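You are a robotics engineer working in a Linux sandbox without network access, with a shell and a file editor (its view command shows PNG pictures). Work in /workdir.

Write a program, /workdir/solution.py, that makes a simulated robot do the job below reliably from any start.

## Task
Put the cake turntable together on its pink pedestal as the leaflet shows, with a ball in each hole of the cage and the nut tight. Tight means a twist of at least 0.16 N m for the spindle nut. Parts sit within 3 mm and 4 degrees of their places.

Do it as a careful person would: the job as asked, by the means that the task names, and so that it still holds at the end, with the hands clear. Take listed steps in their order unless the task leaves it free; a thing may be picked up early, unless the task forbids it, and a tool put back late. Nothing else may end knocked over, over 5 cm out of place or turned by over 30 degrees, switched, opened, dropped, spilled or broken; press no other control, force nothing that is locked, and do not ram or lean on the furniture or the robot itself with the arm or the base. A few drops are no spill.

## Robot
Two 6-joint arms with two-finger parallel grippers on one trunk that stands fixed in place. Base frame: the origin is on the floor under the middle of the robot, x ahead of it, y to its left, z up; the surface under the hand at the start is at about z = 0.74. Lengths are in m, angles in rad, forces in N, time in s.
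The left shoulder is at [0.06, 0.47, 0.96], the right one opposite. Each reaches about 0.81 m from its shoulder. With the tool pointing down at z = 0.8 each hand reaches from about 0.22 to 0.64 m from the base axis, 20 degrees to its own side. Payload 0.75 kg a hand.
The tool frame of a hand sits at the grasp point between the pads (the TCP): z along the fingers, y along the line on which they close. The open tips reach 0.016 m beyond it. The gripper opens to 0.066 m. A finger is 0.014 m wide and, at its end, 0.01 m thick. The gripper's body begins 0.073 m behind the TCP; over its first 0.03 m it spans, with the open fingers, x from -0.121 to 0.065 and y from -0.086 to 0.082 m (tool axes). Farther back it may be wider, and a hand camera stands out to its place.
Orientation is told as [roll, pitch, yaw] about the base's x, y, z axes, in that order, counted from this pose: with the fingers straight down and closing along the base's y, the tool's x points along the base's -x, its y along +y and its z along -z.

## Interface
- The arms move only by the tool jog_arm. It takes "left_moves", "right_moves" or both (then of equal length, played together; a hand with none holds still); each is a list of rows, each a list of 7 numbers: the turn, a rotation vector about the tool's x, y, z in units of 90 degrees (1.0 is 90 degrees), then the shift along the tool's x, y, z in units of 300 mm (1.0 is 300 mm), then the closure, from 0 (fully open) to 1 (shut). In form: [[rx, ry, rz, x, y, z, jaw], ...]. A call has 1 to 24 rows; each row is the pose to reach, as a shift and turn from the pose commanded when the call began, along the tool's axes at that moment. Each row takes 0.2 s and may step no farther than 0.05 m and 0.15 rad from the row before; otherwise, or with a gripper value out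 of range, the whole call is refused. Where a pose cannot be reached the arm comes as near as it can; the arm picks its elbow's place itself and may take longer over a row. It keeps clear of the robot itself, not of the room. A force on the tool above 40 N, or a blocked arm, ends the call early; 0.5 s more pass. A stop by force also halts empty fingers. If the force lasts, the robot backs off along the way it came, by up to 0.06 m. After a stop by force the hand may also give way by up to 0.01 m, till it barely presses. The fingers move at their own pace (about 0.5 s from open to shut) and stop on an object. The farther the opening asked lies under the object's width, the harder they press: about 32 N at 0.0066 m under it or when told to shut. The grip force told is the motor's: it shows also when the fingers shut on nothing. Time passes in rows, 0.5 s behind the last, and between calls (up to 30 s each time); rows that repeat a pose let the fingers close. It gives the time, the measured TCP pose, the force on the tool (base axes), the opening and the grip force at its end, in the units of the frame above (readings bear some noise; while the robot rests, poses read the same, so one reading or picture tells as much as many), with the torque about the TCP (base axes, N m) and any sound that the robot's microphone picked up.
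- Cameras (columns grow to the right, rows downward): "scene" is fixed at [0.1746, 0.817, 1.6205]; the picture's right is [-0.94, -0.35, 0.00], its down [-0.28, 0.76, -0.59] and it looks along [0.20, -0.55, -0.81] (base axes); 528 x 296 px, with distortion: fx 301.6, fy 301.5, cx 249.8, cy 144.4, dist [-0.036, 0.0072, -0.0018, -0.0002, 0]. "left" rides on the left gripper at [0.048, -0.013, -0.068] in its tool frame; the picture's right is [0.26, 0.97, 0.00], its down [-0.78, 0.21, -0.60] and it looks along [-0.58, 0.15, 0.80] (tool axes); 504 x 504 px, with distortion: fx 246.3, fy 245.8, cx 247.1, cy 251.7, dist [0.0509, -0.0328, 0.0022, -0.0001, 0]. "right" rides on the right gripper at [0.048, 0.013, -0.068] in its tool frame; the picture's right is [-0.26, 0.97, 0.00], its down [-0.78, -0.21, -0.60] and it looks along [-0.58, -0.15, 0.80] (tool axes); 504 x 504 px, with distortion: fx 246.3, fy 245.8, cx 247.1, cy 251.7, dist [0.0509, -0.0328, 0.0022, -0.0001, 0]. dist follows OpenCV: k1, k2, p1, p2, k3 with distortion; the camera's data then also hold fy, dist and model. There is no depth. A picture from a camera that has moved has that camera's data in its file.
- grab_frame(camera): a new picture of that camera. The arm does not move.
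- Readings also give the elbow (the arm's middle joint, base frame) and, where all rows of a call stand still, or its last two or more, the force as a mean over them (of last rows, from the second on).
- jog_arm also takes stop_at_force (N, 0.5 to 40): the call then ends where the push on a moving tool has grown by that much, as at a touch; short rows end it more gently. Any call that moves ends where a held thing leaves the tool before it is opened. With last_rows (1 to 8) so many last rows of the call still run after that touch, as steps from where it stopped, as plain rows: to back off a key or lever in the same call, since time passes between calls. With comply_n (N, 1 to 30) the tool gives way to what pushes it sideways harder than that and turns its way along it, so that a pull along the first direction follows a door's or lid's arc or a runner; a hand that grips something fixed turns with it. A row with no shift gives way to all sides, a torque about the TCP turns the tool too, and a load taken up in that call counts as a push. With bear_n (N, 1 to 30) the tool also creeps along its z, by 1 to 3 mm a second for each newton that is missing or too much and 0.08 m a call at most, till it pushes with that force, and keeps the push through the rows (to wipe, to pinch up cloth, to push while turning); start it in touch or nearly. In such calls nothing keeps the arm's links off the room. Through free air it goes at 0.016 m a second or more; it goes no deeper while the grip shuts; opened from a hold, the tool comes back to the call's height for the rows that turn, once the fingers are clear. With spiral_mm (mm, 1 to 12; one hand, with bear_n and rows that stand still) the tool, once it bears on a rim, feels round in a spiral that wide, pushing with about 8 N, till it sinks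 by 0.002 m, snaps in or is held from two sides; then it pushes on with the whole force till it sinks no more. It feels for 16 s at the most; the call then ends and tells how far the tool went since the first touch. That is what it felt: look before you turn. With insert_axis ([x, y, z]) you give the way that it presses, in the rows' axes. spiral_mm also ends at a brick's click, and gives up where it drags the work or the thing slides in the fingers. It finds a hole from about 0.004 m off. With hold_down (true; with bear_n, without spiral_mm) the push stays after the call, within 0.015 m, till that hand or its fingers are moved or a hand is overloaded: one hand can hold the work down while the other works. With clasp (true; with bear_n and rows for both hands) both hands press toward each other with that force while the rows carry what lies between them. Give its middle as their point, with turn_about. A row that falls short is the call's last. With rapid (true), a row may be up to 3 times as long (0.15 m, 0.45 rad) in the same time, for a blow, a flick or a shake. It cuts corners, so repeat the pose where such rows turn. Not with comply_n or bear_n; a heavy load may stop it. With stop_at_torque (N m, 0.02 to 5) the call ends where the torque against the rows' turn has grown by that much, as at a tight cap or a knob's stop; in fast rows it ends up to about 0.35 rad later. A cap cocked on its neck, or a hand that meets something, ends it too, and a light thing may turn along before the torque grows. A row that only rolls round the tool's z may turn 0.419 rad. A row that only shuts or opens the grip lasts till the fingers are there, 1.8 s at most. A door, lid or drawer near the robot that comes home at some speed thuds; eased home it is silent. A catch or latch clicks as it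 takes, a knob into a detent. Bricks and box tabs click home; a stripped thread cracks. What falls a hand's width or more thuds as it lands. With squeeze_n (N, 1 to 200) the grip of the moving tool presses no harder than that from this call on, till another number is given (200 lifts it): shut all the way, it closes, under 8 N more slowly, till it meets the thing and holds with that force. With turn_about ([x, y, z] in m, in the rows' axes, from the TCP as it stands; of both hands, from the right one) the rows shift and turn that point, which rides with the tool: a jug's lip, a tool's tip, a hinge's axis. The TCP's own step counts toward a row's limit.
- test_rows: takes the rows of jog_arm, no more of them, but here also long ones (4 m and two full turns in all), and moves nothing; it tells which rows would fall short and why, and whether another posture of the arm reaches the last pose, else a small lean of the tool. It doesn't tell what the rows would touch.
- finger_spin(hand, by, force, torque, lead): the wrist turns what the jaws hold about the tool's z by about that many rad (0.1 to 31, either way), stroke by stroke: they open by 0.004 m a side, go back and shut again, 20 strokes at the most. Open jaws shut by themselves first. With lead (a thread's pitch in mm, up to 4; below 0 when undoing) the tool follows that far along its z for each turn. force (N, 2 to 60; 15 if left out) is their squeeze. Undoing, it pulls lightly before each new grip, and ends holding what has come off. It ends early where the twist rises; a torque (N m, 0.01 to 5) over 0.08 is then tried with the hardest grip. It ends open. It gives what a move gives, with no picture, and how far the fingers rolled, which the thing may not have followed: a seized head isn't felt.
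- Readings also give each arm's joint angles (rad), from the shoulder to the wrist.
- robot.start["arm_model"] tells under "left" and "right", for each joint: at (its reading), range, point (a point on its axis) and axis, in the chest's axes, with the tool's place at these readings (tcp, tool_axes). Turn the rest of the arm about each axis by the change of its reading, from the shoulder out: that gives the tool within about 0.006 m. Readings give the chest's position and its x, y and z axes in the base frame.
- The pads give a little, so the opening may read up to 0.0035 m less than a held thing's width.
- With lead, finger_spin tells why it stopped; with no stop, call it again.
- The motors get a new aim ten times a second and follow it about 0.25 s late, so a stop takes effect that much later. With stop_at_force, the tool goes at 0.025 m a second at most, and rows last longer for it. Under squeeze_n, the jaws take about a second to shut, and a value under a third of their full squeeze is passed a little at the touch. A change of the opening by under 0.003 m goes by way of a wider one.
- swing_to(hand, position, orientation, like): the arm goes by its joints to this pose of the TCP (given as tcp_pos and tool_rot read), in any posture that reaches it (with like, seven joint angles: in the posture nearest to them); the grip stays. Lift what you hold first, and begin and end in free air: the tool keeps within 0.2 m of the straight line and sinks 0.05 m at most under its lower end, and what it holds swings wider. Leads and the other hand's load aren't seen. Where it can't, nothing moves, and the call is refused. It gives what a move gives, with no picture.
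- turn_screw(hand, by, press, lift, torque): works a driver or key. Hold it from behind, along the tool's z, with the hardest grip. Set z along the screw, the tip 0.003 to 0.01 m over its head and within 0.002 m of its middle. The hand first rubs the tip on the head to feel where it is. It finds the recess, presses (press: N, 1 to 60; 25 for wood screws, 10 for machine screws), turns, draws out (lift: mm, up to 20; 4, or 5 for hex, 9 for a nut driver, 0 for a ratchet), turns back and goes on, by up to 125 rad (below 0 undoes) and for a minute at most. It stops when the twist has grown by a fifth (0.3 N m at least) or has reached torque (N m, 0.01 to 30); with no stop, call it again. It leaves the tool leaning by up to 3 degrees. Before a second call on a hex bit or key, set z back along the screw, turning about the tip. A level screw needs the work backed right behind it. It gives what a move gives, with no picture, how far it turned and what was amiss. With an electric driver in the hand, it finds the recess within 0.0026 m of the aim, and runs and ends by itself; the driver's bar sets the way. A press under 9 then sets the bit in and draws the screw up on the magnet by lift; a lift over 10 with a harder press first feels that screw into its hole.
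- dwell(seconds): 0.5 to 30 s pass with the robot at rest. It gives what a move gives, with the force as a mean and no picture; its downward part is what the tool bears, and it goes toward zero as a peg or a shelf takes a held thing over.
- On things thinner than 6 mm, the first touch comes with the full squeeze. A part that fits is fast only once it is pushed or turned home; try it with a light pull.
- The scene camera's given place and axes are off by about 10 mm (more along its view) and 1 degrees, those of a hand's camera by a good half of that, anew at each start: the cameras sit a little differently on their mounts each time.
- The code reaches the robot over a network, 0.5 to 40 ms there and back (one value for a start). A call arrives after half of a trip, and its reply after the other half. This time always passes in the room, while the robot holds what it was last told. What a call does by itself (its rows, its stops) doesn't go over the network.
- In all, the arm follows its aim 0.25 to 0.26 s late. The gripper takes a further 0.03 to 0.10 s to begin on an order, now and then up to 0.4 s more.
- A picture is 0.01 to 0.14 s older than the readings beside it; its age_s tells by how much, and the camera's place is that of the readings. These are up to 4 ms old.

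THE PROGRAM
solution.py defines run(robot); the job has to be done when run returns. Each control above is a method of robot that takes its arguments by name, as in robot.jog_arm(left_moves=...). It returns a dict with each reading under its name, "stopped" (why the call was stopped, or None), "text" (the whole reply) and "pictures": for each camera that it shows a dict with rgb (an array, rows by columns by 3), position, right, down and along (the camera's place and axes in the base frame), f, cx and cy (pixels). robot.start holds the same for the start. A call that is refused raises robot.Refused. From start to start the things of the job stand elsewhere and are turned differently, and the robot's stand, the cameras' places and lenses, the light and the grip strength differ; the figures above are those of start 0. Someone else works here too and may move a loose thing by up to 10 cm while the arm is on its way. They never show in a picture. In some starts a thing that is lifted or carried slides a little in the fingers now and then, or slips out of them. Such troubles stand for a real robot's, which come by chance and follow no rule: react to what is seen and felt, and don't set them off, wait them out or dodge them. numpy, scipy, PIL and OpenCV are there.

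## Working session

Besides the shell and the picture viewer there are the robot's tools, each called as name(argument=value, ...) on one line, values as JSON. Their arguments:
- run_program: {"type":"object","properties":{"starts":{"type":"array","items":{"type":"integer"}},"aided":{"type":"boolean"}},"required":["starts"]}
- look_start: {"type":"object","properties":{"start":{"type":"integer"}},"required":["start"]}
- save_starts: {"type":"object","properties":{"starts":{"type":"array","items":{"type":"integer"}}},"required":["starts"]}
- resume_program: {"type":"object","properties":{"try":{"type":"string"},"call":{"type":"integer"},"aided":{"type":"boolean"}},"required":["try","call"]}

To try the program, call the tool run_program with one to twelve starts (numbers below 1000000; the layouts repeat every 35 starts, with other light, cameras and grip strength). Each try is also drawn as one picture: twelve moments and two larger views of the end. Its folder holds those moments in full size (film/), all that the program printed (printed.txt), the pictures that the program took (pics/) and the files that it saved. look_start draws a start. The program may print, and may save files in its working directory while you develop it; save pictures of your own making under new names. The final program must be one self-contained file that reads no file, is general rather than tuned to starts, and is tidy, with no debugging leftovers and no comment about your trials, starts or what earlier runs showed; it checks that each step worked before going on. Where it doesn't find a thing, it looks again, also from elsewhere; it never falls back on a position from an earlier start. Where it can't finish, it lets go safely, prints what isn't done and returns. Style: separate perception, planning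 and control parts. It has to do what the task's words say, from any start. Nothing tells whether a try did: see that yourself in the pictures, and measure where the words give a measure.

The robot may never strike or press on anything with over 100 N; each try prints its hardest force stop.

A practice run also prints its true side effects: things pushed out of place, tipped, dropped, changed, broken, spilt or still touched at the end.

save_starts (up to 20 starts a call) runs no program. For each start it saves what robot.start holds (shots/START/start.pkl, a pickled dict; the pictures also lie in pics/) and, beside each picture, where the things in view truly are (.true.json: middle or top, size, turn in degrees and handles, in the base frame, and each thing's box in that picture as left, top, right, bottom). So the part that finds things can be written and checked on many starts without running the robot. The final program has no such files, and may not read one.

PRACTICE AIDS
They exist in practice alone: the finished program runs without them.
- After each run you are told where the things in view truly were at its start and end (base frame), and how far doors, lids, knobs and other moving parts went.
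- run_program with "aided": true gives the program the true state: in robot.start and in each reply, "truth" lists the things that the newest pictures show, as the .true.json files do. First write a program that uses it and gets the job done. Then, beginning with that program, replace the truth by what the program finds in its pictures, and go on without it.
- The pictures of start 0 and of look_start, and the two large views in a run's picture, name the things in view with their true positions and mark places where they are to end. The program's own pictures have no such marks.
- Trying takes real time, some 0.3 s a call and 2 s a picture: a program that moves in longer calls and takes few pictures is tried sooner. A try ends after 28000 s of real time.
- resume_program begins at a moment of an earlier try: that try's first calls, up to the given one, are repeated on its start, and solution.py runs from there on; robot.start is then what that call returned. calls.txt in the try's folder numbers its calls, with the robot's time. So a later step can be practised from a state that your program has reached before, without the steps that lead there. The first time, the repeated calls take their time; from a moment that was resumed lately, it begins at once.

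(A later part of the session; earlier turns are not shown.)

View /workdir/view/leaf.png

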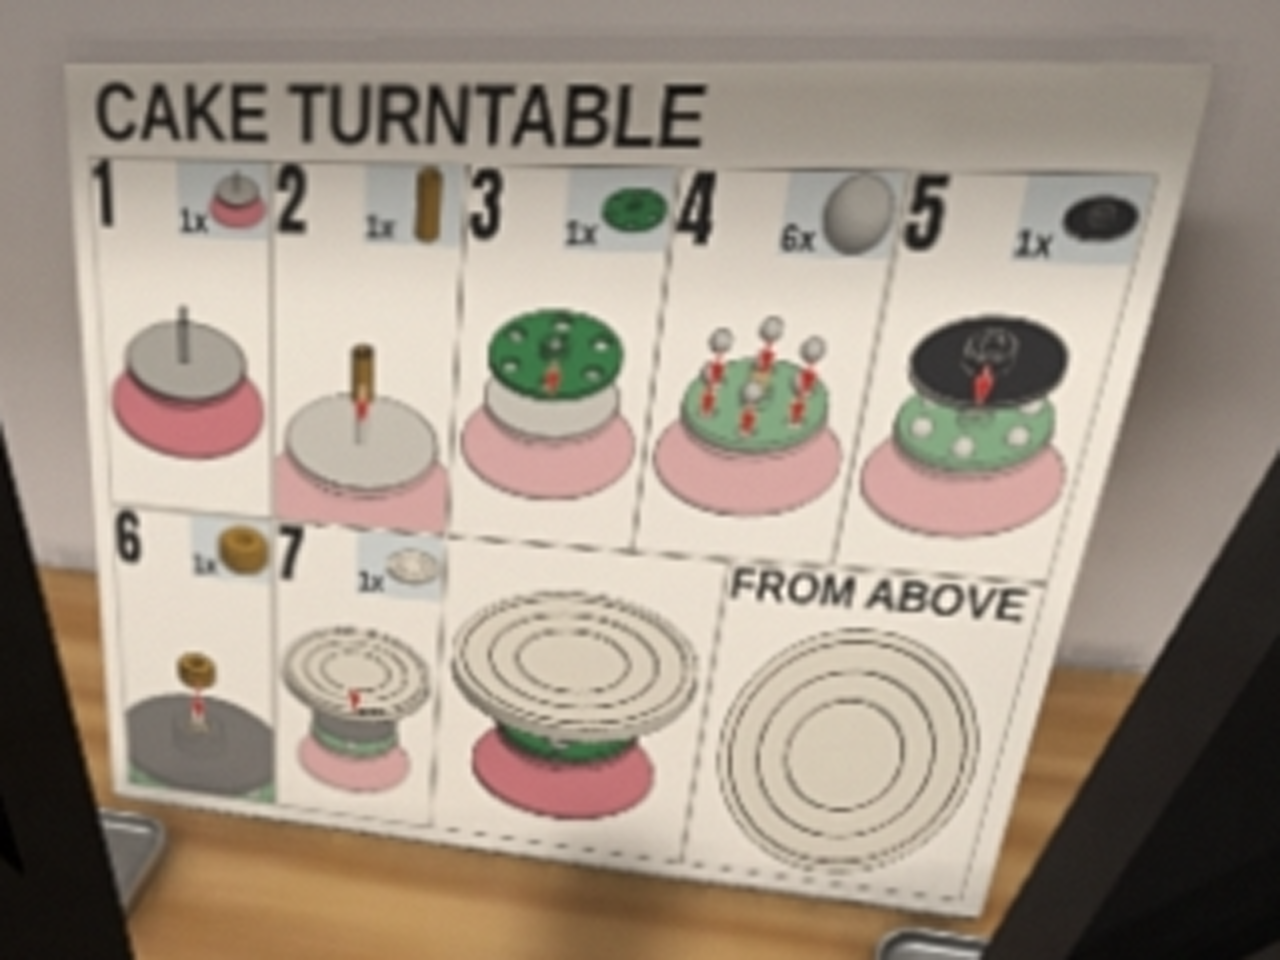

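View /workdir/view/scenes0.png

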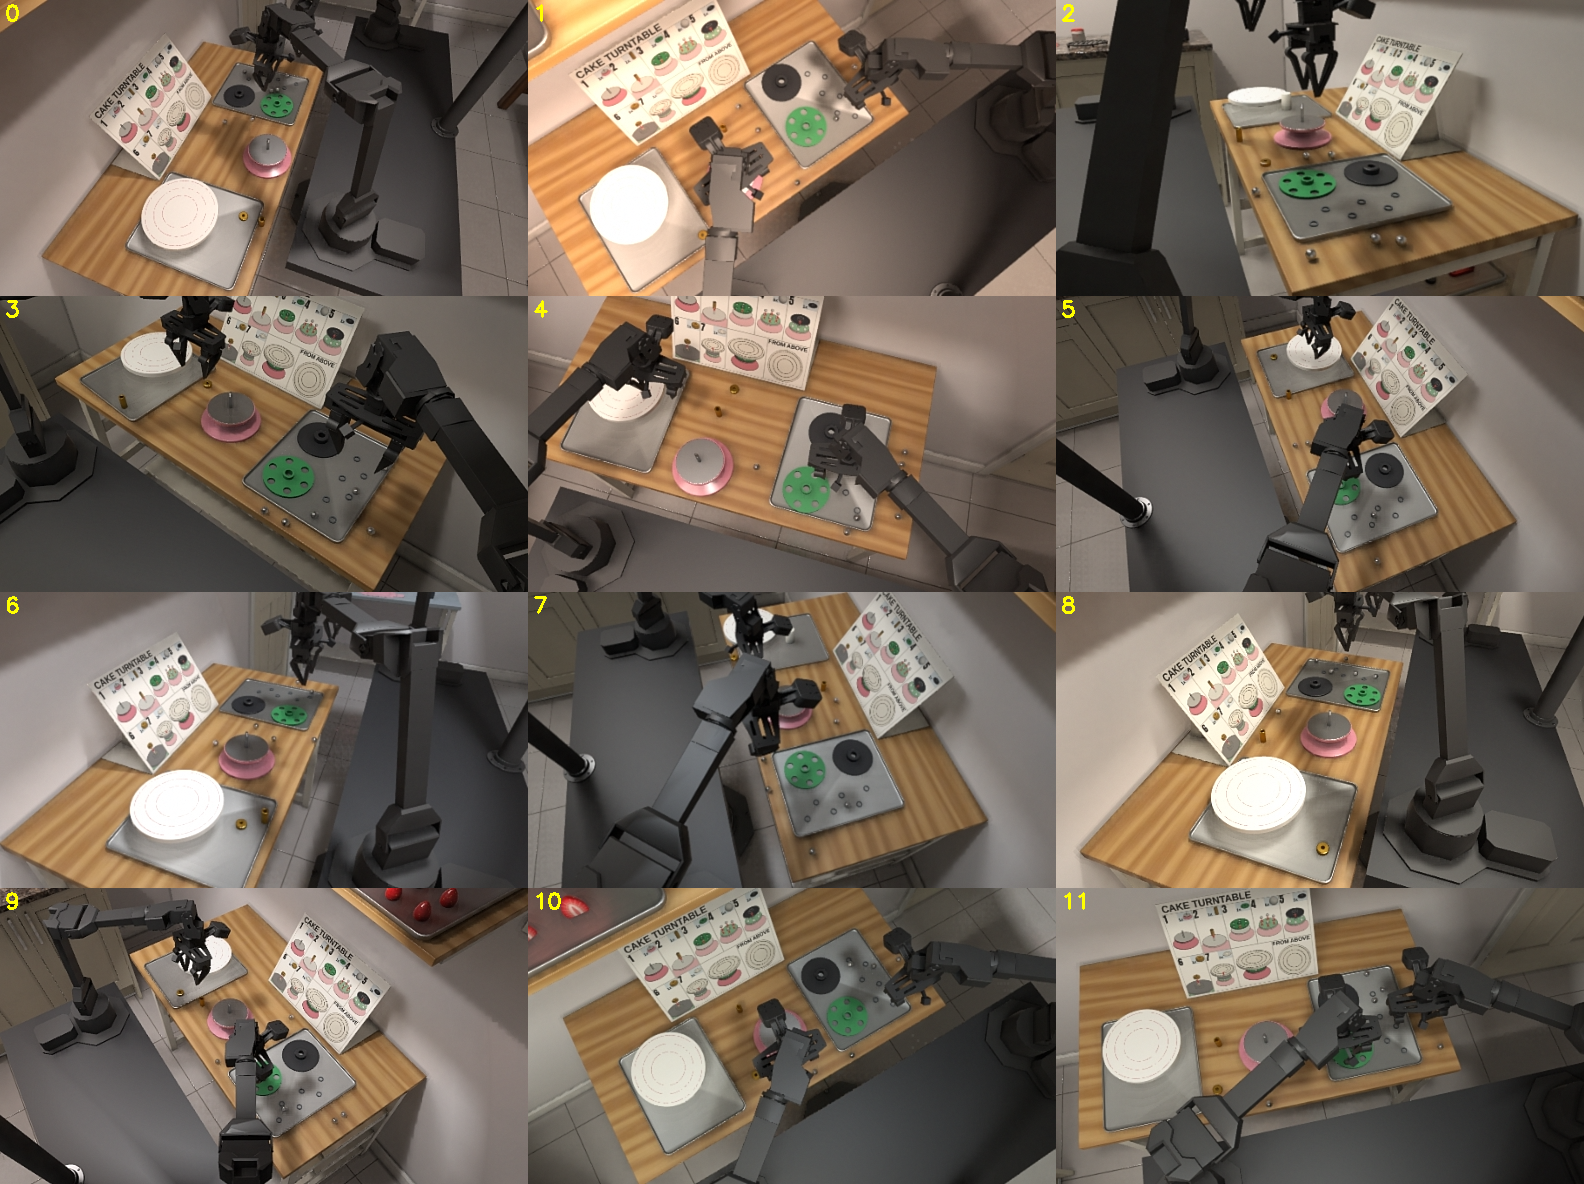

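View /workdir/view/scenes1.png

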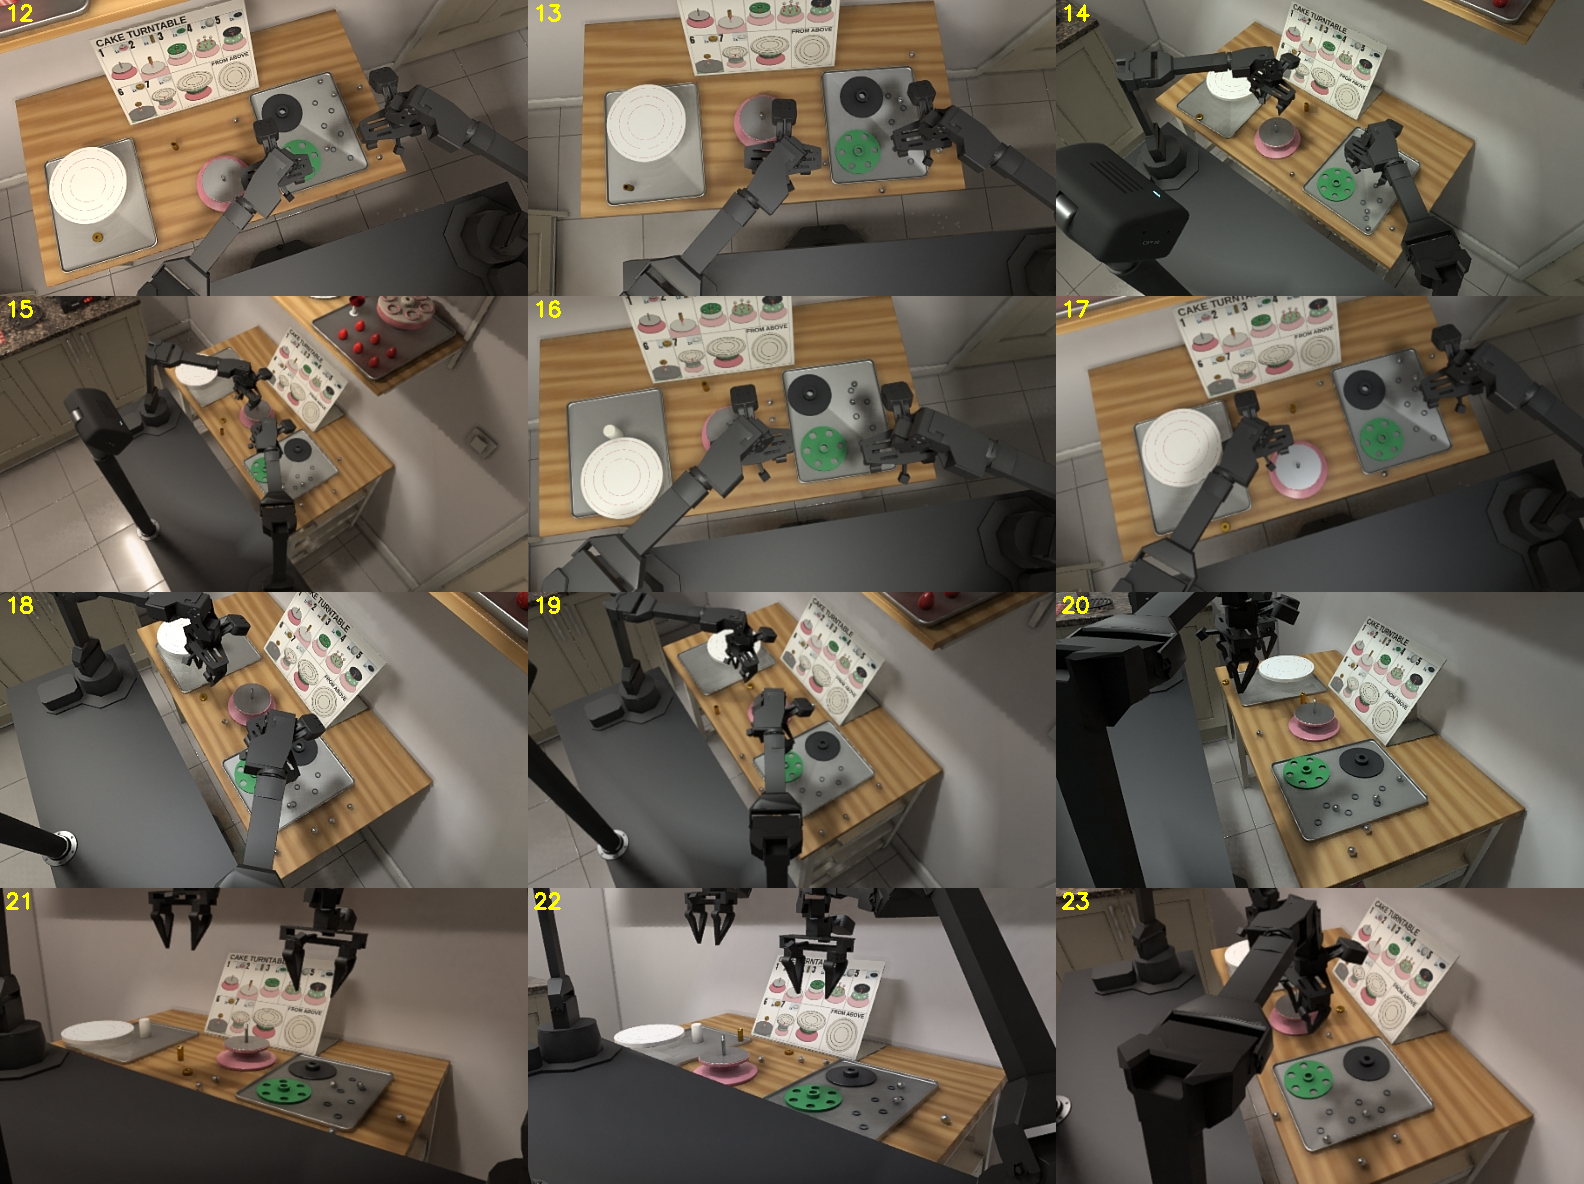

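View /workdir/view/scenes2.png

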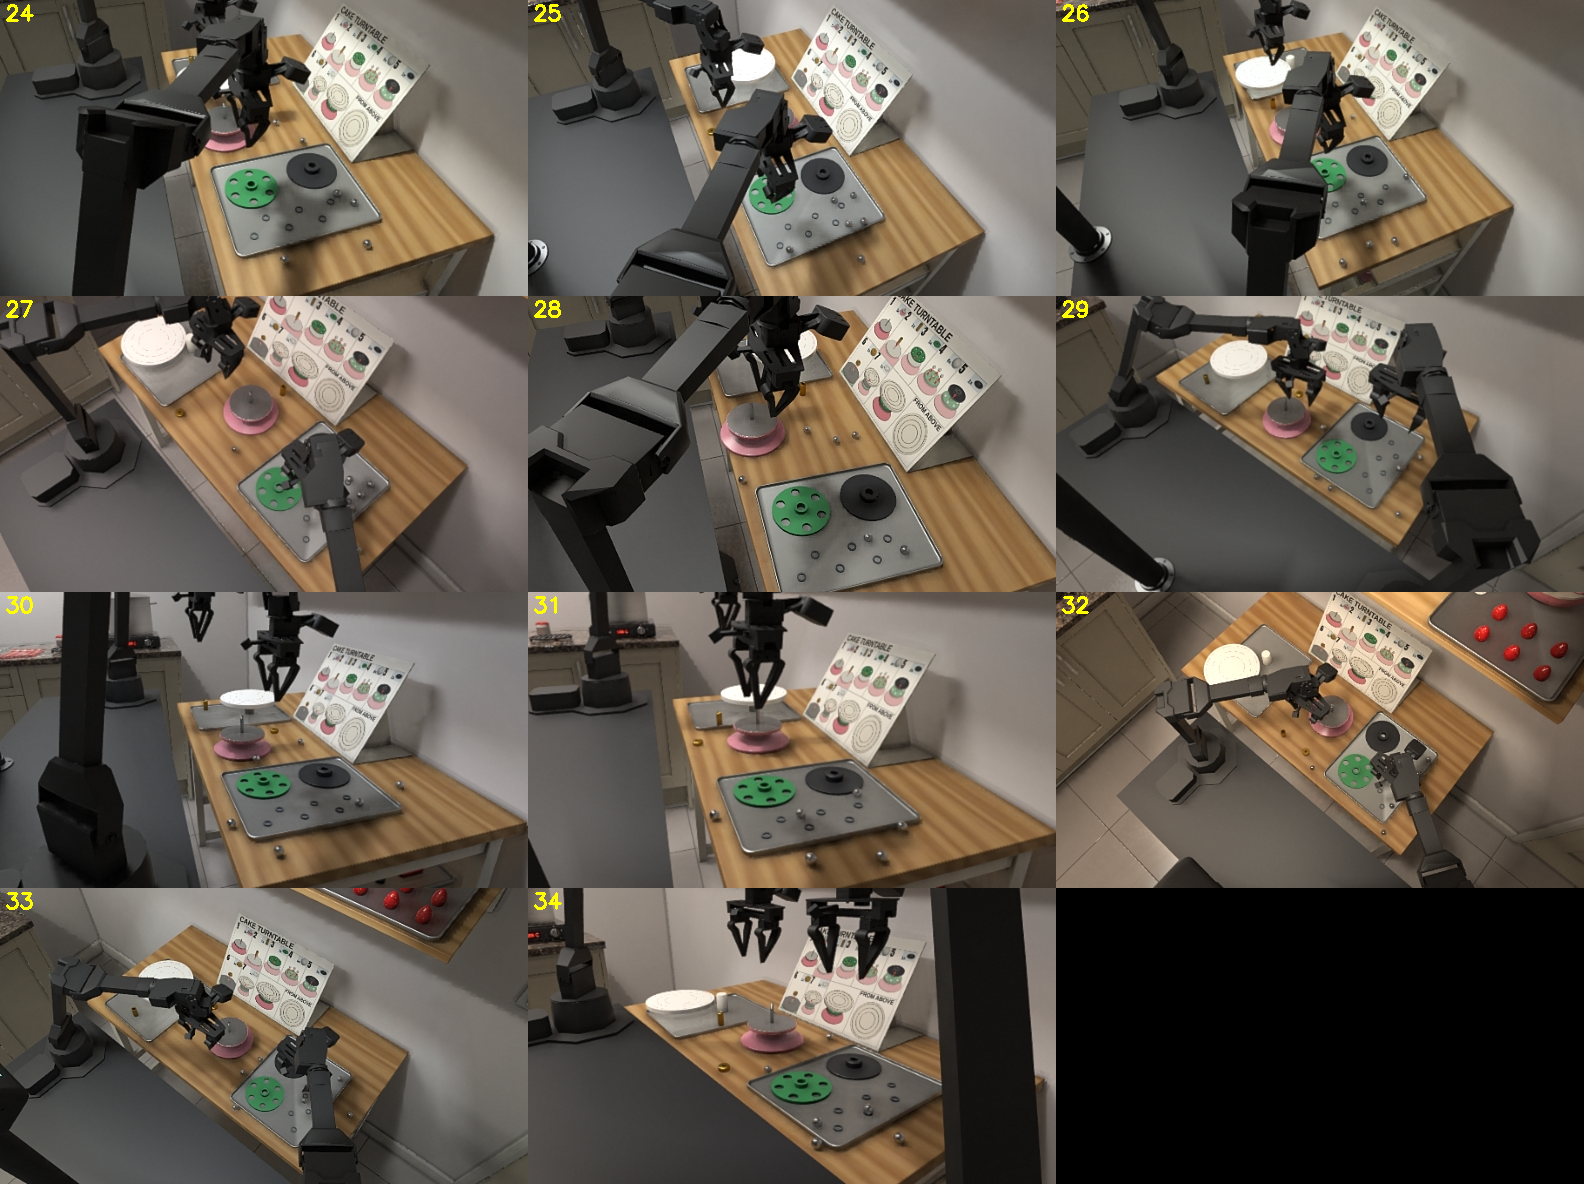

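look_start(start=2)

```text
time: 0.0
left_tcp_pos: [0.3021, 0.1835, 1.0897]
left_tool_rot: [0.012, 0.012, -0.002]
left_wrist_force: [0.3, -0.4, -0.5]
left_ft_torque: [0.0, 0.05, 0.0]
left_width: 0.0661
left_grasp_force: 0.1
left_joint angles: [0.867, 0.07, 0.0, 1.386, 0.002, 1.702, 0.866]
left_elbow: [0.1122, 0.4092, 1.2556]
right_tcp_pos: [0.3451, -0.0686, 1.0107]
right_tool_rot: [-0.012, 0.012, 0.004]
right_wrist_force: [0.9, 0.2, 0.4]
right_ft_torque: [0.0, -0.02, 0.0]
right_width: 0.066
right_grasp_force: 0.0
right_joint angles: [0.953, 0.501, 0.0, 1.018, 0.003, 1.641, 0.948]
right_elbow: [0.1766, -0.3095, 1.197]
chest position: [0.0001, -0.0001, 0.9601]
chest axes: [[1.0, 0.0, 0.0], [0.0, 1.0, 0.0], [0.0, 0.0, 1.0]]
pictures: runs/003_start2/pics/000_scene.png, runs/003_start2/pics/000_right.png, runs/003_start2/pics/000_left.png
```

```bash
cd /workdir; ls -R runs; python3 - <<'E'
import cv2,numpy as np
a=cv2.imread('runs/003_start2/pics/000_scene.png');b=cv2.imread('runs/003_start2/pics/000_left.png')
a=cv2.resize(a,None,fx=1.7,fy=1.7)
h=504
a=cv2.resize(a,(int(a.shape[1]*h/a.shape[0]),h))
cv2.imwrite('view/a.png',np.hstack([a,b]))
E
```

```text
runs:
003_start2

runs/003_start2:
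pics

runs/003_start2/pics:
000_left.json
000_left.png
000_right.json
000_right.png
000_scene.json
000_scene.png
```

View /workdir/view/a.png

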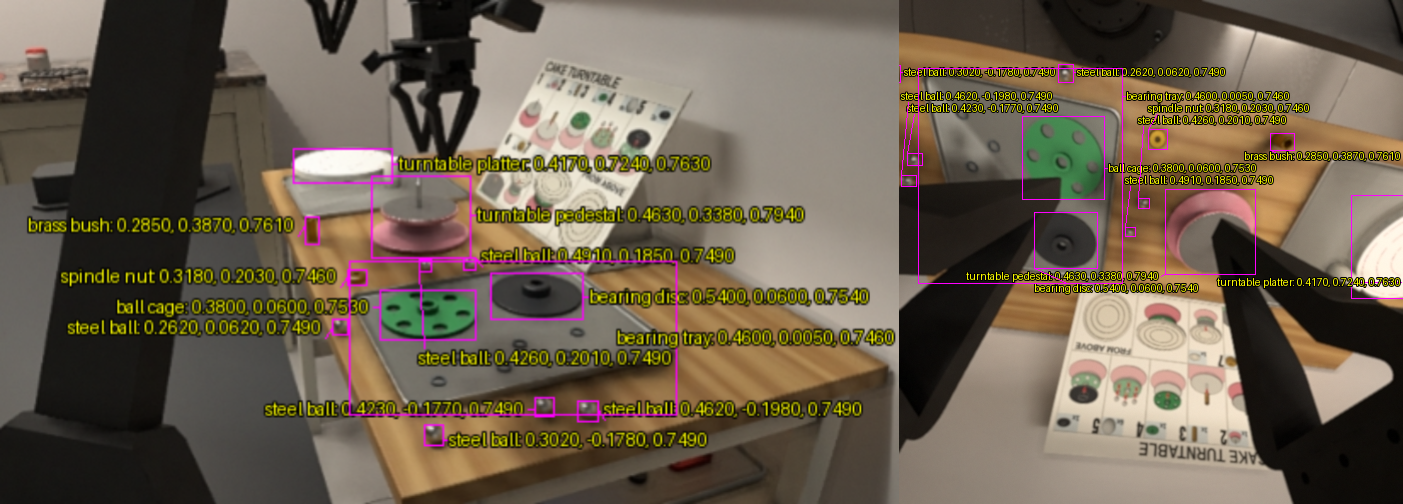

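```bash
cd /workdir; cat > dev/x1.py <<'E'
import numpy as np, pickle, os, time, sys
from scipy.spatial.transform import Rotation as Rot
R0=np.diag([-1.,1,-1])
def rpy2R(r): return Rot.from_euler('xyz',r).as_matrix()@R0
def R2rpy(R): return Rot.from_matrix(R@R0).as_euler('xyz')
LOG=[]
def log(tag,r):
    LOG.append((tag,r)); return r
def run(robot):
    print(os.getcwd(), [a for a in dir(robot) if not a.startswith('_')], os.cpu_count(), sys.version)
    s=robot.start
    print(s.keys())
    print(s['truth'])
    ped=[t for t in s['truth'] if 'pedestal' in t['name']][0]['centre']
    p=[ped[0],ped[1],0.92]
    r=log('swing',robot.swing_to(hand='left',position=p,orientation=[0,0,0]))
    print(p); print(r['text']); print(r.keys())
    r=log('pic',robot.grab_frame(camera='left'))
    print(r['text']); print(r.keys())
    r=log('jog',robot.jog_arm(left_moves=[[0,0,0,0,0,0.1,0]]))
    print(r['text']); print(r.keys(), r['pictures'].keys())
    r=log('jog',robot.dwell(seconds=1))
    print(r['text']); print(r.keys())
    r=log('jog',robot.jog_arm(left_moves=[[0,0,0,0.1,0,0,0.5]]*3))
    print(r['text']); print(r.keys(), r['pictures'].keys())
    r=log('jog',robot.jog_arm(left_moves=[[0,0,0,-0.1,0,0,1]]*3))
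    print(r['text']); print(r.keys(), r['pictures'].keys())
    r=robot.test_rows(left_moves=[[0,0,0,-0.1,0,0,1],[0,-1,0,-0.1,0,0,1],[0,0,0,-3,0,0,1]])
    print(r)
    t=time.time(); a=np.random.rand(1000,1000); a@a; print('mm',time.time()-t)
    pickle.dump(LOG,open('log.pkl','wb'))
E
cp dev/x1.py solution.py
```

```text
(no output)
```

run_program(starts=[0], aided=true)

```text
start 0: the program ran to its end; ended at 6 s after 7 calls; force stops 0; side effects: none; picture: runs/004_start0/film.png
truly, at the start (base frame, m): turntable pedestal middle [0.339, 0.259, 0.794], turned 121.0 degrees; brass bush middle [0.279, 0.496, 0.761], turned -35.0 degrees; ball cage middle [0.38, 0.01, 0.753], turned -90.0 degrees; steel ball middle [0.403, -0.073, 0.753], turned -52.0 degrees; steel ball middle [0.54, 0.161, 0.749], turned -116.0 degrees; steel ball middle [0.445, 0.112, 0.749], turned 119.0 degrees; steel ball middle [0.425, -0.061, 0.753], turned -113.0 degrees; steel ball middle [0.57, -0.13, 0.753], turned -156.0 degrees; steel ball middle [0.386, -0.168, 0.753], turned -80.0 degrees; bearing disc middle [0.54, 0.01, 0.754], turned -90.0 degrees; turntable platter middle [0.505, 0.565, 0.789], turned -90.0 degrees; spindle nut middle [0.338, 0.494, 0.75], turned -76.0 degrees; bearing tray middle [0.46, -0.045, 0.746], turned -90.0 degrees; turntable leaflet middle [0.742, 0.26, 0.873], turned -90.0 degrees
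truly, at the end (base frame, m): turntable pedestal middle [0.339, 0.259, 0.794], turned 121.0 degrees; brass bush middle [0.279, 0.496, 0.761], turned -35.0 degrees; ball cage middle [0.38, 0.01, 0.753], turned -90.0 degrees; steel ball middle [0.403, -0.073, 0.753], turned -52.0 degrees; steel ball middle [0.54, 0.161, 0.749], turned -116.0 degrees; steel ball middle [0.445, 0.112, 0.749], turned 119.0 degrees; steel ball middle [0.425, -0.061, 0.753], turned -113.0 degrees; steel ball middle [0.57, -0.13, 0.753], turned -156.0 degrees; steel ball middle [0.386, -0.168, 0.753], turned -80.0 degrees; bearing disc middle [0.54, 0.01, 0.754], turned -90.0 degrees; turntable platter middle [0.505, 0.565, 0.789], turned -90.0 degrees; spindle nut middle [0.338, 0.494, 0.75], turned -76.0 degrees; bearing tray middle [0.46, -0.045, 0.746], turned -90.0 degrees; platter tray middle [0.46, 0.565, 0.772], turned -90.0 degrees; turntable leaflet middle [0.742, 0.26, 0.873], turned -90.0 degrees
nt 2 at its end (1 is at the shoulder); short by 0.468 m and 0.838 rad; no clear posture reaches the last pose from here)', 'left hand would fall short': 'row 3 (row 3: joint 2 at its end (1 is at the shoulder); short by 0.468 m and 0.838 rad; no clear posture reaches the last pose from here)', 'truth': [{'name': 'turntable pedestal', 'centre': [0.339, 0.259, 0.794], 'size': [0.17, 0.17, 0.109], 'yaw': 121.0, 'tilt': 0, 'foot_top_z': [0.74, 0.849]}, {'name': 'brass bush', 'centre': [0.279, 0.496, 0.761], 'size': [0.018, 0.018, 0.041], 'yaw': -35.0, 'tilt': 0, 'foot_top_z': [0.74, 0.781]}, {'name': 'ball cage', 'centre': [0.38, 0.01, 0.753], 'size': [0.128, 0.128, 0.018], 'yaw': -90.0, 'tilt': 0, 'foot_top_z': [0.744, 0.761]}, {'name': 'steel ball', 'centre': [0.403, -0.073, 0.753], 'size':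 [0.019, 0.019, 0.019], 'yaw': -52.0, 'tilt': 27, 'foot_top_z': [0.739, 0.768]}, {'name': 'steel ball', 'centre': [0.54, 0.161, 0.749], 'size': [0.019, 0.019, 0.019], 'yaw': -116.0, 'tilt': 0, 'foot_top_z': [0.74, 0.759]}, {'name': 'steel ball', 'centre': [0.445, 0.112, 0.749], 'size': [0.019, 0.019, 0.019], 'yaw': 119.0, 'tilt': 0, 'foot_top_z': [0.74, 0.759]}, {'name': 'steel ball', 'centre': [0.425, -0.061, 0.753], 'size': [0.019, 0.019, 0.019], 'yaw': -113.0, 'tilt': 26, 'foot_top_z': [0.739, 0.768]}, {'name': 'steel ball', 'centre': [0.57, -0.13, 0.753], 'size': [0.019, 0.019, 0.019], 'yaw': -156.0, 'tilt': 0, 'foot_top_z': [0.744, 0.763]}, {'name': 'steel ball', 'centre': [0.386, -0.168, 0.753], 'size': [0.019, 0.019, 0.019], 'yaw': -80.0, 'tilt': 0, 'foot_top_z': [0.744, 0.763]}, {'name': 'bearing disc', 'centre': [0.54, 0.01, 0.754], 'size': [0.128, 0.128, 0.021], 'yaw': -90.0, 'tilt': 0, 'foot_top_z': [0.744, 0.765]}, {'name': 'turntable platter', 'centre': [0.505, 0.565, 0.789], 'size': [0.22, 0.22, 0.039], 'yaw': -90.0, 'tilt': 0, 'foot_top_z': [0.77, 0.809]}, {'name': 'spindle nut', 'centre': [0.338, 0.494, 0.75], 'size': [0.028, 0.028, 0.013], 'yaw': -76.0, 'tilt': 0, 'foot_top_z': [0.744, 0.757]}, {'name': 'bearing tray', 'centre': [0.46, -0.045, 0.746], 'size': [0.28, 0.34, 0.012], 'yaw': -90.0, 'tilt': 0, 'foot_top_z': [0.74, 0.752]}, {'name': 'platter tray', 'centre': [0.46, 0.565, 0.772], 'size': [0.28, 0.34, 0.064], 'yaw': -90.0, 'tilt': 0, 'foot_top_z': [0.74, 0.804]}, {'name': 'turntable leaflet', 'centre': [0.742, 0.26, 0.873], 'size': [0.42, 0.193, 0.265], 'yaw': -90.0, 'tilt': 0, 'foot_top_z': [0.74, 1.005]}], 'pictures': {}}
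mm 0.6051523685455322
```

```bash
cd /workdir; ls -R runs/004_start0 | head -40; cat runs/004_start0/calls.txt | cut -c1-200; grep -v "^right_\|^chest" runs/004_start0/printed.txt | cut -c1-420 | head -100
```

```text
runs/004_start0:
calls.txt
film
film.png
log.pkl
pics
printed.txt
solution.py

runs/004_start0/film:
00_0s.png
01_0s.png
02_0s.png
03_5s.png
04_5s.png
05_5s.png
06_5s.png
07_5s.png
08_5s.png
09_6s.png
10_6s.png
11_6s.png

runs/004_start0/pics:
000_left.json
000_left.png
000_right.json
000_right.png
000_scene.json
000_scene.png
002_left.json
002_left.png
1 1.6 s swing_to
2 1.6 s grab_frame
3 2.4 s jog_arm
4 3.9 s dwell
5 5.0 s jog_arm
6 6.2 s jog_arm
7 6.2 s test_rows
/workdir/runs/004_start0 ['Refused', 'start'] 2 3.13.15 (main, Aug  5 2026, 12:25:43) [GCC 15.3.0]
dict_keys(['stopped', 'text', 'time', 'left_tcp_pos', 'left_tool_rot', 'left_wrist_force', 'left_ft_torque', 'left_width', 'left_grasp_force', 'left_joint angles', 'left_elbow', 'right_tcp_pos', 'right_tool_rot', 'right_wrist_force', 'right_ft_torque', 'right_width', 'right_grasp_force', 'right_joint angles', 'right_elbow', 'chest position', 'chest axes', 'truth', 'pictures', 'arm_model'])
[{'name': 'turntable pedestal', 'centre': [0.339, 0.259, 0.794], 'size': [0.17, 0.17, 0.109], 'yaw': 121.0, 'tilt': 0, 'foot_top_z': [0.74, 0.849]}, {'name': 'brass bush', 'centre': [0.279, 0.496, 0.761], 'size': [0.018, 0.018, 0.041], 'yaw': -35.0, 'tilt': 0, 'foot_top_z': [0.74, 0.781]}, {'name': 'ball cage', 'centre': [0.38, 0.01, 0.753], 'size': [0.128, 0.128, 0.018], 'yaw': -90.0, 'tilt': 0, 'foot_top_z': [0.744
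[0.339, 0.259, 0.92]
time: 1.6
left_tcp_pos: [0.338, 0.2594, 0.9121]
left_tool_rot: [0.014, 0.018, -0.002]
left_wrist_force: [10.0, -7.6, -0.2]
left_ft_torque: [0.16, 0.24, -0.01]
left_width: 0.0659
left_grasp_force: 0.0
left_joint angles: [0.649, 0.098, 0.0, 1.962, -0.002, 1.105, 0.648]
left_elbow: [0.1306, 0.4181, 1.2535]
dict_keys(['stopped', 'text', 'time', 'left_tcp_pos', 'left_tool_rot', 'left_wrist_force', 'left_ft_torque', 'left_width', 'left_grasp_force', 'left_joint angles', 'left_elbow', 'right_tcp_pos', 'right_tool_rot', 'right_wrist_force', 'right_ft_torque', 'right_width', 'right_grasp_force', 'right_joint angles', 'right_elbow', 'chest position', 'chest axes', 'truth', 'pictures'])
taken
dict_keys(['stopped', 'text', 'taken', 'truth', 'pictures'])
time: 2.4
left_tcp_pos: [0.3377, 0.2595, 0.8898]
left_tool_rot: [0.003, 0.002, -0.002]
left_wrist_force: [2.2, -1.4, 4.8]
left_ft_torque: [0.26, 0.19, -0.05]
left_width: 0.0659
left_grasp_force: 0.1
left_joint angles: [0.649, 0.122, 0.0, 2.014, -0.002, 1.009, 0.648]
left_elbow: [0.1372, 0.4118, 1.2512]
left joints allow a turn about the tool's z of: [3.665, -2.269]
dict_keys(['stopped', 'text', 'time', 'left_tcp_pos', 'left_tool_rot', 'left_wrist_force', 'left_ft_torque', 'left_width', 'left_grasp_force', 'left_joint angles', 'left_elbow', 'right_tcp_pos', 'right_tool_rot', 'right_wrist_force', 'right_ft_torque', 'right_width', 'right_grasp_force', 'right_joint angles', 'right_elbow', "left joints allow a turn about the tool's z of", 'chest position', 'chest axes', 'truth', 'pi
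time: 3.9
left_tcp_pos: [0.3374, 0.2595, 0.8888]
left_tool_rot: [0.003, 0.004, -0.002]
left_wrist_force: [1.3, -1.0, 4.6]
left_mean force: [1.56, -1.13, 5.27]
left_ft_torque: [0.29, 0.19, -0.04]
left_width: 0.0659
left_grasp_force: 0.1
left_joint angles: [0.649, 0.126, 0.0, 2.014, -0.002, 1.007, 0.648]
left_elbow: [0.1362, 0.4136, 1.2486]
dict_keys(['stopped', 'text', 'time', 'left_tcp_pos', 'left_tool_rot', 'left_wrist_force', 'left_mean force', 'left_ft_torque', 'left_width', 'left_grasp_force', 'left_joint angles', 'left_elbow', 'right_tcp_pos', 'right_tool_rot', 'right_wrist_force', 'right_mean force', 'right_ft_torque', 'right_width', 'right_grasp_force', 'right_joint angles', 'right_elbow', 'chest position', 'chest axes', 'truth', 'pictures'])
time: 5.0
left_tcp_pos: [0.3066, 0.2599, 0.8825]
left_tool_rot: [0.016, 0.019, 0.0]
left_wrist_force: [8.4, -8.2, -1.6]
left_mean force: [9.49, -7.5, -1.69]
left_ft_torque: [0.26, 0.24, -0.02]
left_width: 0.0329
left_grasp_force: 0.0
left_joint angles: [0.705, 0.08, 0.0, 2.101, 0.002, 0.986, 0.702]
left_elbow: [0.1226, 0.4164, 1.2529]
left joints allow a turn about the tool's z of: [3.665, -2.269]
dict_keys(['stopped', 'text', 'time', 'left_tcp_pos', 'left_tool_rot', 'left_wrist_force', 'left_mean force', 'left_ft_torque', 'left_width', 'left_grasp_force', 'left_joint angles', 'left_elbow', 'right_tcp_pos', 'right_tool_rot', 'right_wrist_force', 'right_mean force', 'right_ft_torque', 'right_width', 'right_grasp_force', 'right_joint angles', 'right_elbow', "left joints allow a turn about the tool's z of", 'ches
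time: 6.2
left_tcp_pos: [0.334, 0.2634, 0.8847]
left_tool_rot: [0.01, 0.017, 0.0]
left_wrist_force: [-8.7, 5.3, -0.5]
left_mean force: [-8.03, 5.7, -0.59]
left_ft_torque: [0.04, -0.04, 0.01]
left_width: 0.0
left_grasp_force: 25.2
left_joint angles: [0.646, 0.127, 0.0, 2.03, 0.002, 1.007, 0.644]
left_elbow: [0.1367, 0.4103, 1.2478]
left joints allow a turn about the tool's z of: [3.665, -2.269]
dict_keys(['stopped', 'text', 'time', 'left_tcp_pos', 'left_tool_rot', 'left_wrist_force', 'left_mean force', 'left_ft_torque', 'left_width', 'left_grasp_force', 'left_joint angles', 'left_elbow', 'right_tcp_pos', 'right_tool_rot', 'right_wrist_force', 'right_mean force', 'right_ft_torque', 'right_width', 'right_grasp_force', 'right_joint angles', 'right_elbow', "left joints allow a turn about the tool's z of", 'ches
{'stopped': None, 'text': 'left hand would fall short: row 3 (row 3: joint 2 at its end (1 is at the shoulder); short by 0.468 m and 0.838 rad; no clear posture reaches the last pose from here)', 'left hand would fall short': 'row 3 (row 3: joint 2 at its end (1 is at the shoulder); short by 0.468 m and 0.838 rad; no clear posture reaches the last pose from here)', 'truth': [{'name': 'turntable pedestal', 'centre': [
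mm 0.6051523685455322
```

View /workdir/runs/004_start0/film.png

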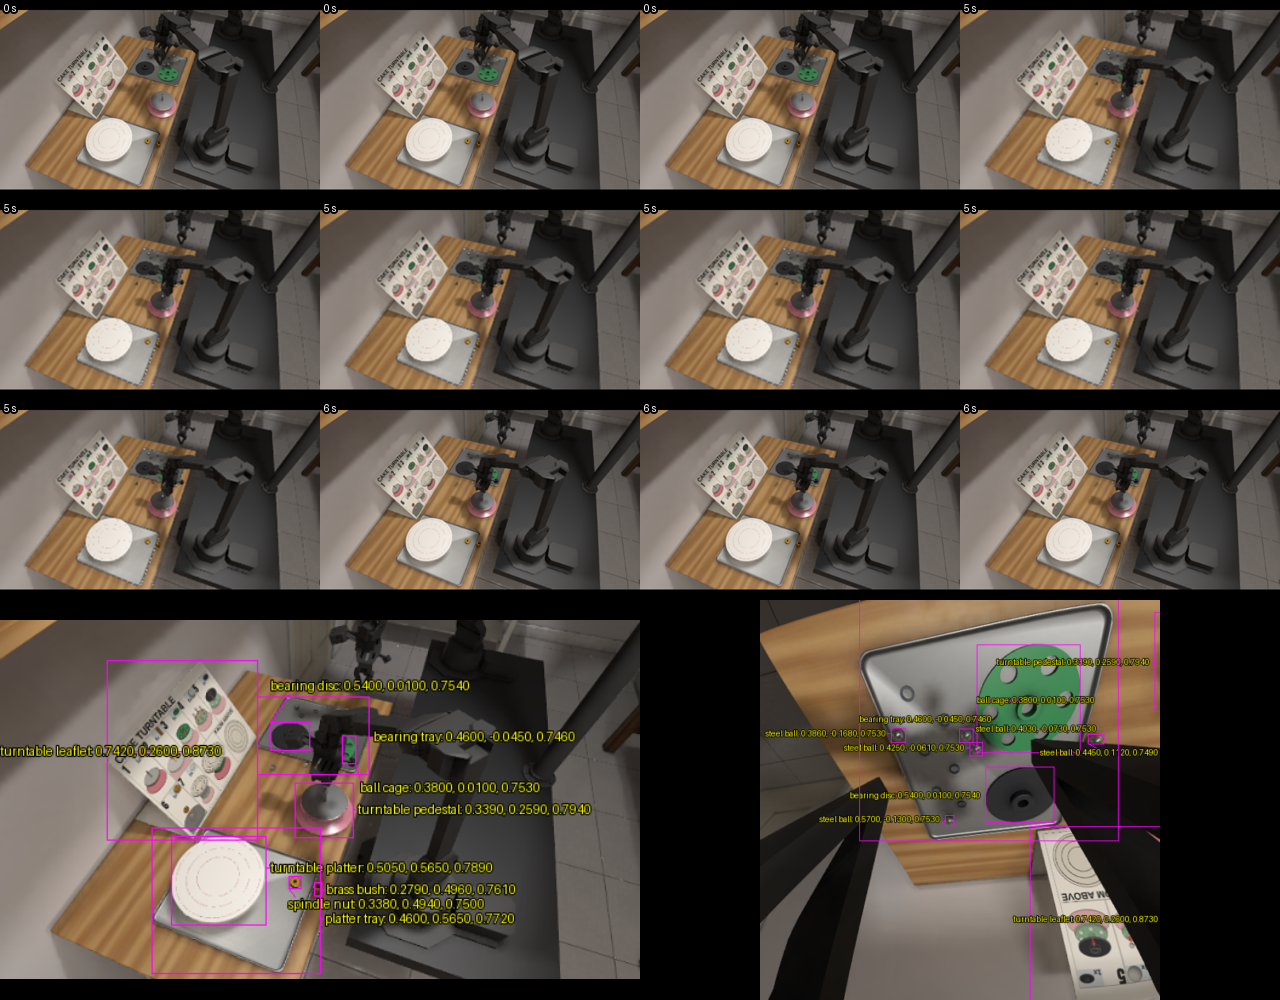

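```bash
cd /workdir; cat > dev/kin.py <<'E'
import numpy as np
from scipy.spatial.transform import Rotation as Rot
R0=np.diag([-1.,1,-1])
def rpy2R(r): return Rot.from_euler('xyz',r).as_matrix()@R0
def R2rpy(R): return Rot.from_matrix(R@R0).as_euler('xyz')
def rv(v): return Rot.from_rotvec(v).as_matrix()
class Chain:
    def __init__(s,m,chest):
        k=[0,1,3,4,5,6]
        s.at=np.array(m['at'])[k]; s.rng=np.array(m['range'])[k]
        s.pt=np.array(m['point'])[k]+chest; s.ax=np.array(m['axis'])[k]
        s.ax/=np.linalg.norm(s.ax,axis=1)[:,None]
        s.tcp=np.array(m['tcp'])+chest; s.R=Rot.from_matrix(np.array(m['tool_axes']).T).as_matrix()
    def fk(s,q,jac=False):
        R=np.eye(3); t=np.zeros(3); P=[];A=[]
        for i in range(6):
            P.append(R@s.pt[i]+t); A.append(R@s.ax[i])
            Ri=rv(s.ax[i]*(q[i]-s.at[i])); ti=s.pt[i]-Ri@s.pt[i]
            t=R@ti+t; R=R@Ri
        p=R@s.tcp+t; RR=R@s.R
        if not jac: return p,RR
        J=np.array([np.r_[np.cross(a,p-o),a] for a,o in zip(A,P)]).T
        return p,RR,J,np.array(P)
    def ik(s,p,R,q0):
        q=np.array(q0,float)
        for _ in range(60):
            pp,RR,J,_=s.fk(q,True)
            e=np.r_[p-pp,Rot.from_matrix(R@RR.T).as_rotvec()]
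            if np.abs(e).max()<1e-7: break
            d=np.linalg.solve(J.T@J+1e-6*np.eye(6),J.T@e)
            q+=d*min(1,0.3/np.abs(d).max())
        return q,np.abs(e).max()
E
python3 - <<'E'
import sys; sys.path.insert(0,'/workdir/dev')
from kin import *
import pickle,json
np.set_printoptions(precision=4,suppress=True,linewidth=160)
for s in [0,1,2,3]:
    d=pickle.load(open(f'/workdir/shots/{s}/start.pkl','rb'))
    for h in ['left','right']:
        c=Chain(d['arm_model'][h],np.array(d['chest position']))
        p,R,J,P=c.fk(np.zeros(6),True)
        if s<1: print(h,p,R,P,J[3:].T)
        q=np.array(d[h+'_joint angles'])[[0,1,3,4,5,6]]
        print(s,h,c.fk(q)[0]-d[h+'_tcp_pos'],p)
L=np.array([.06,.47]);Rr=np.array([.06,-.47])
for s in range(35):
    d=pickle.load(open(f'/workdir/shots/{s}/start.pkl','rb'))
    T=json.load(open(f'/workdir/shots/{s}/pics/000_scene.true.json'))['things']
    o=[]
    for t in T:
        n=t['name'].split()[-1]
        if n in('tray','leaflet','nut','bush'): continue
        c=np.array(t['centre'][:2]); a,b=np.linalg.norm(c-L),np.linalg.norm(c-Rr)
        o.append((n[:3] if n!='ball' else '')+f"{a*100:.0f}/{b*100:.0f}")
    print(s,' '.join(o), np.round(d['left_tcp_pos'],2),np.round(d['right_tcp_pos'],2),round(d['pictures']['left']['f']))
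E
```

```text
left [0.1194 0.4699 1.7598] [[ 1.      0.0008 -0.0009]
 [-0.0008  1.     -0.0001]
 [ 0.0009  0.0001  1.    ]] [[0.06   0.47   0.912 ]
 [0.06   0.47   0.96  ]
 [0.1196 0.47   1.26  ]
 [0.1195 0.47   1.4599]
 [0.1195 0.47   1.56  ]
 [0.1196 0.47   1.6647]] [[ 0.      0.     -1.    ]
 [-0.      1.      0.    ]
 [-0.      1.      0.    ]
 [ 0.      0.     -1.    ]
 [-0.      1.      0.0001]
 [ 0.0001  0.0001 -1.    ]]
0 left [ 0.0002 -0.0002  0.0002] [0.1194 0.4699 1.7598]
right [ 0.1195 -0.47    1.7597] [[ 1.     -0.0009 -0.0008]
 [ 0.0009  1.      0.0001]
 [ 0.0008 -0.0001  1.    ]] [[ 0.06   -0.47    0.912 ]
 [ 0.06   -0.47    0.96  ]
 [ 0.1196 -0.47    1.26  ]
 [ 0.1196 -0.47    1.46  ]
 [ 0.1196 -0.47    1.56  ]
 [ 0.1196 -0.47    1.6647]] [[ 0.      0.      1.    ]
 [-0.      1.      0.    ]
 [-0.      1.     -0.    ]
 [-0.      0.      1.    ]
 [ 0.      1.     -0.0001]
 [ 0.      0.      1.    ]]
0 right [ 0.     -0.0001 -0.0004] [ 0.1195 -0.47    1.7597]
1 left [0.0001 0.0001 0.0004] [0.1195 0.4703 1.7596]
1 right [-0.0003 -0.0002 -0.0002] [ 0.1196 -0.4698  1.7596]
2 left [0.0006 0.0002 0.0002] [0.1196 0.4699 1.7597]
2 right [-0.0002  0.0001 -0.0002] [ 0.1195 -0.4701  1.7599]
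3 left [-0.0003 -0.0002 -0.0005] [0.1195 0.47   1.7595]
3 right [ 0.0003  0.     -0.0001] [ 0.1196 -0.47    1.7595]
0 ped35/78 cag56/58 64/52 57/79 53/70 64/55 79/61 72/44 dis66/68 pla46/113 [0.37 0.19 1.03] [ 0.34 -0.09  0.97] 246
1 ped39/82 cag57/59 53/73 40/64 63/49 82/47 76/34 61/80 dis70/68 pla44/112 [0.32 0.27 1.09] [ 0.34 -0.1   1.01] 246
2 ped42/90 cag52/62 74/47 52/78 46/57 69/38 78/49 45/76 dis63/72 pla44/125 [0.3  0.18 1.09] [ 0.35 -0.07  1.01] 246
3 ped47/88 cag55/65 61/52 54/53 71/57 73/46 49/58 80/64 dis67/75 pla51/120 [0.38 0.3  1.  ] [ 0.34 -0.11  1.04] 246
4 ped33/82 cag55/56 83/50 63/41 66/42 45/70 85/53 78/37 dis69/66 pla45/113 [0.42 0.38 1.01] [ 0.35 -0.05  0.97] 246
5 ped54/79 cag64/50 78/45 47/63 61/43 44/62 87/35 74/32 dis74/61 pla45/104 [0.43 0.27 1.  ] [ 0.33 -0.12  0.99] 246
6 ped52/75 cag70/50 66/64 86/36 64/80 54/52 57/62 dis81/62 pla48/102 [0.34 0.1  1.03] [ 0.31 -0.16  1.05] 246
7 ped54/69 cag71/50 88/49 91/33 69/38 60/47 68/79 71/71 dis81/62 pla35/104 [0.34 0.11 0.99] [ 0.29 -0.2   1.1 ] 246
8 ped43/71 cag61/46 88/40 72/34 62/76 78/48 75/40 88/52 dis71/57 pla40/102 [0.34 0.08 1.03] [ 0.32 -0.16  1.03] 246
9 ped45/85 cag59/61 69/50 87/56 85/52 50/70 68/87 43/68 dis70/72 pla48/114 [0.35 0.24 1.09] [ 0.35 -0.06  0.97] 246
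10 ped51/70 cag64/50 44/60 85/30 84/47 81/54 55/48 90/42 dis74/61 pla44/104 [0.31 0.17 1.05] [ 0.31 -0.16  1.03] 246
11 ped43/81 cag56/58 77/35 28/77 73/59 77/59 79/66 55/71 dis66/68 pla45/115 [0.27 0.11 1.08] [ 0.34 -0.1   1.01] 246
12 ped50/72 cag67/53 98/55 69/76 91/57 85/34 92/64 75/48 dis77/65 pla48/109 [0.35 0.04 1.01] [ 0.36 -0.22  1.07] 246
13 ped53/84 cag63/57 88/60 83/59 96/69 54/63 82/41 62/45 dis76/67 pla49/113 [0.37 0.2  1.02] [ 0.4  -0.12  0.97] 246
14 ped38/83 cag56/58 81/63 67/45 84/47 68/39 41/67 76/39 dis66/68 pla45/114 [0.34 0.24 1.03] [ 0.33 -0.11  1.01] 246
15 ped46/86 cag54/56 65/47 85/68 68/42 75/40 85/52 72/50 dis65/67 pla37/118 [0.37 0.19 1.02] [ 0.28 -0.08  1.06] 246
16 ped48/79 cag60/54 51/64 61/73 57/70 85/41 80/58 76/55 dis69/66 pla32/103 [0.32 0.15 1.04] [ 0.26 -0.12  1.07] 246
17 ped50/62 cag73/43 76/67 104/53 99/46 67/38 95/49 96/56 dis82/56 pla46/95 [0.39 0.15 0.97] [ 0.38 -0.27  1.06] 246
18 ped50/78 cag59/52 42/72 78/30 83/41 86/46 89/53 73/44 dis68/64 pla37/112 [0.32 0.15 1.06] [ 0.33 -0.13  1.03] 246
19 ped46/82 cag56/58 54/49 41/63 82/44 78/36 63/86 88/60 dis66/68 pla45/114 [0.35 0.22 1.03] [ 0.28 -0.07  1.05] 246
20 ped58/76 cag65/54 89/39 89/65 86/55 44/68 88/46 79/46 dis77/65 pla50/106 [0.4 0.2 1. ] [ 0.27 -0.11  1.08] 246
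21 ped57/84 cag59/61 40/72 78/59 72/60 68/40 82/44 44/73 dis70/72 pla42/121 [0.3  0.19 1.09] [ 0.34 -0.11  1.02] 246
22 ped36/81 cag56/58 57/82 47/85 74/52 77/60 83/45 63/78 dis66/68 pla38/118 [0.33 0.26 1.1 ] [ 0.35 -0.02  1.  ] 246
23 ped45/78 cag59/53 86/48 57/71 83/37 62/40 75/38 77/49 dis70/64 pla36/112 [0.32 0.14 1.02] [ 0.33 -0.13  1.03] 246
24 ped39/76 cag57/56 75/63 61/78 86/55 52/83 80/63 76/41 dis66/68 pla32/101 [0.35 0.24 0.99] [ 0.35 -0.05  0.97] 246
25 ped49/82 cag57/56 71/41 74/60 86/49 78/64 83/58 80/55 dis68/67 pla44/109 [0.32 0.15 1.01] [ 0.32 -0.15  1.02] 246
26 ped37/81 cag53/62 73/37 79/49 67/56 57/90 76/70 75/44 dis63/72 pla34/112 [0.32 0.31 1.03] [ 0.35 -0.04  0.99] 246
27 ped44/93 cag48/66 70/63 68/59 71/49 36/81 68/68 73/67 dis61/76 pla46/129 [0.39 0.35 1.04] [0.35 0.01 0.97] 246
28 ped48/60 cag74/41 59/65 59/44 68/65 88/45 96/50 71/69 dis82/54 pla44/94 [0.28 0.07 1.05] [ 0.3  -0.18  1.08] 246
29 ped48/70 cag64/50 91/51 60/44 84/45 86/29 65/39 60/62 dis76/62 pla43/102 [0.35 0.03 0.97] [ 0.33 -0.26  1.08] 246
30 ped47/69 cag64/50 84/31 73/32 91/68 54/62 62/78 86/54 dis74/61 pla45/104 [0.27 0.09 1.08] [ 0.38 -0.18  1.  ] 246
31 ped42/85 cag56/58 84/58 56/46 85/49 77/41 73/64 68/51 dis66/68 pla46/113 [0.35 0.22 1.06] [ 0.33 -0.14  1.  ] 246
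32 ped47/85 cag52/62 36/69 74/58 65/38 76/47 79/64 66/47 dis63/73 pla38/120 [0.33 0.25 1.07] [ 0.35 -0.06  0.97] 246
33 ped53/74 cag64/50 90/57 78/46 56/59 93/45 56/48 62/63 dis74/61 pla43/105 [0.28 0.06 1.04] [ 0.36 -0.21  1.01] 246
34 ped46/88 cag52/62 59/48 61/88 43/70 73/45 67/52 61/43 dis63/72 pla40/120 [0.36 0.2  1.01] [ 0.34 -0.08  1.04] 246
```

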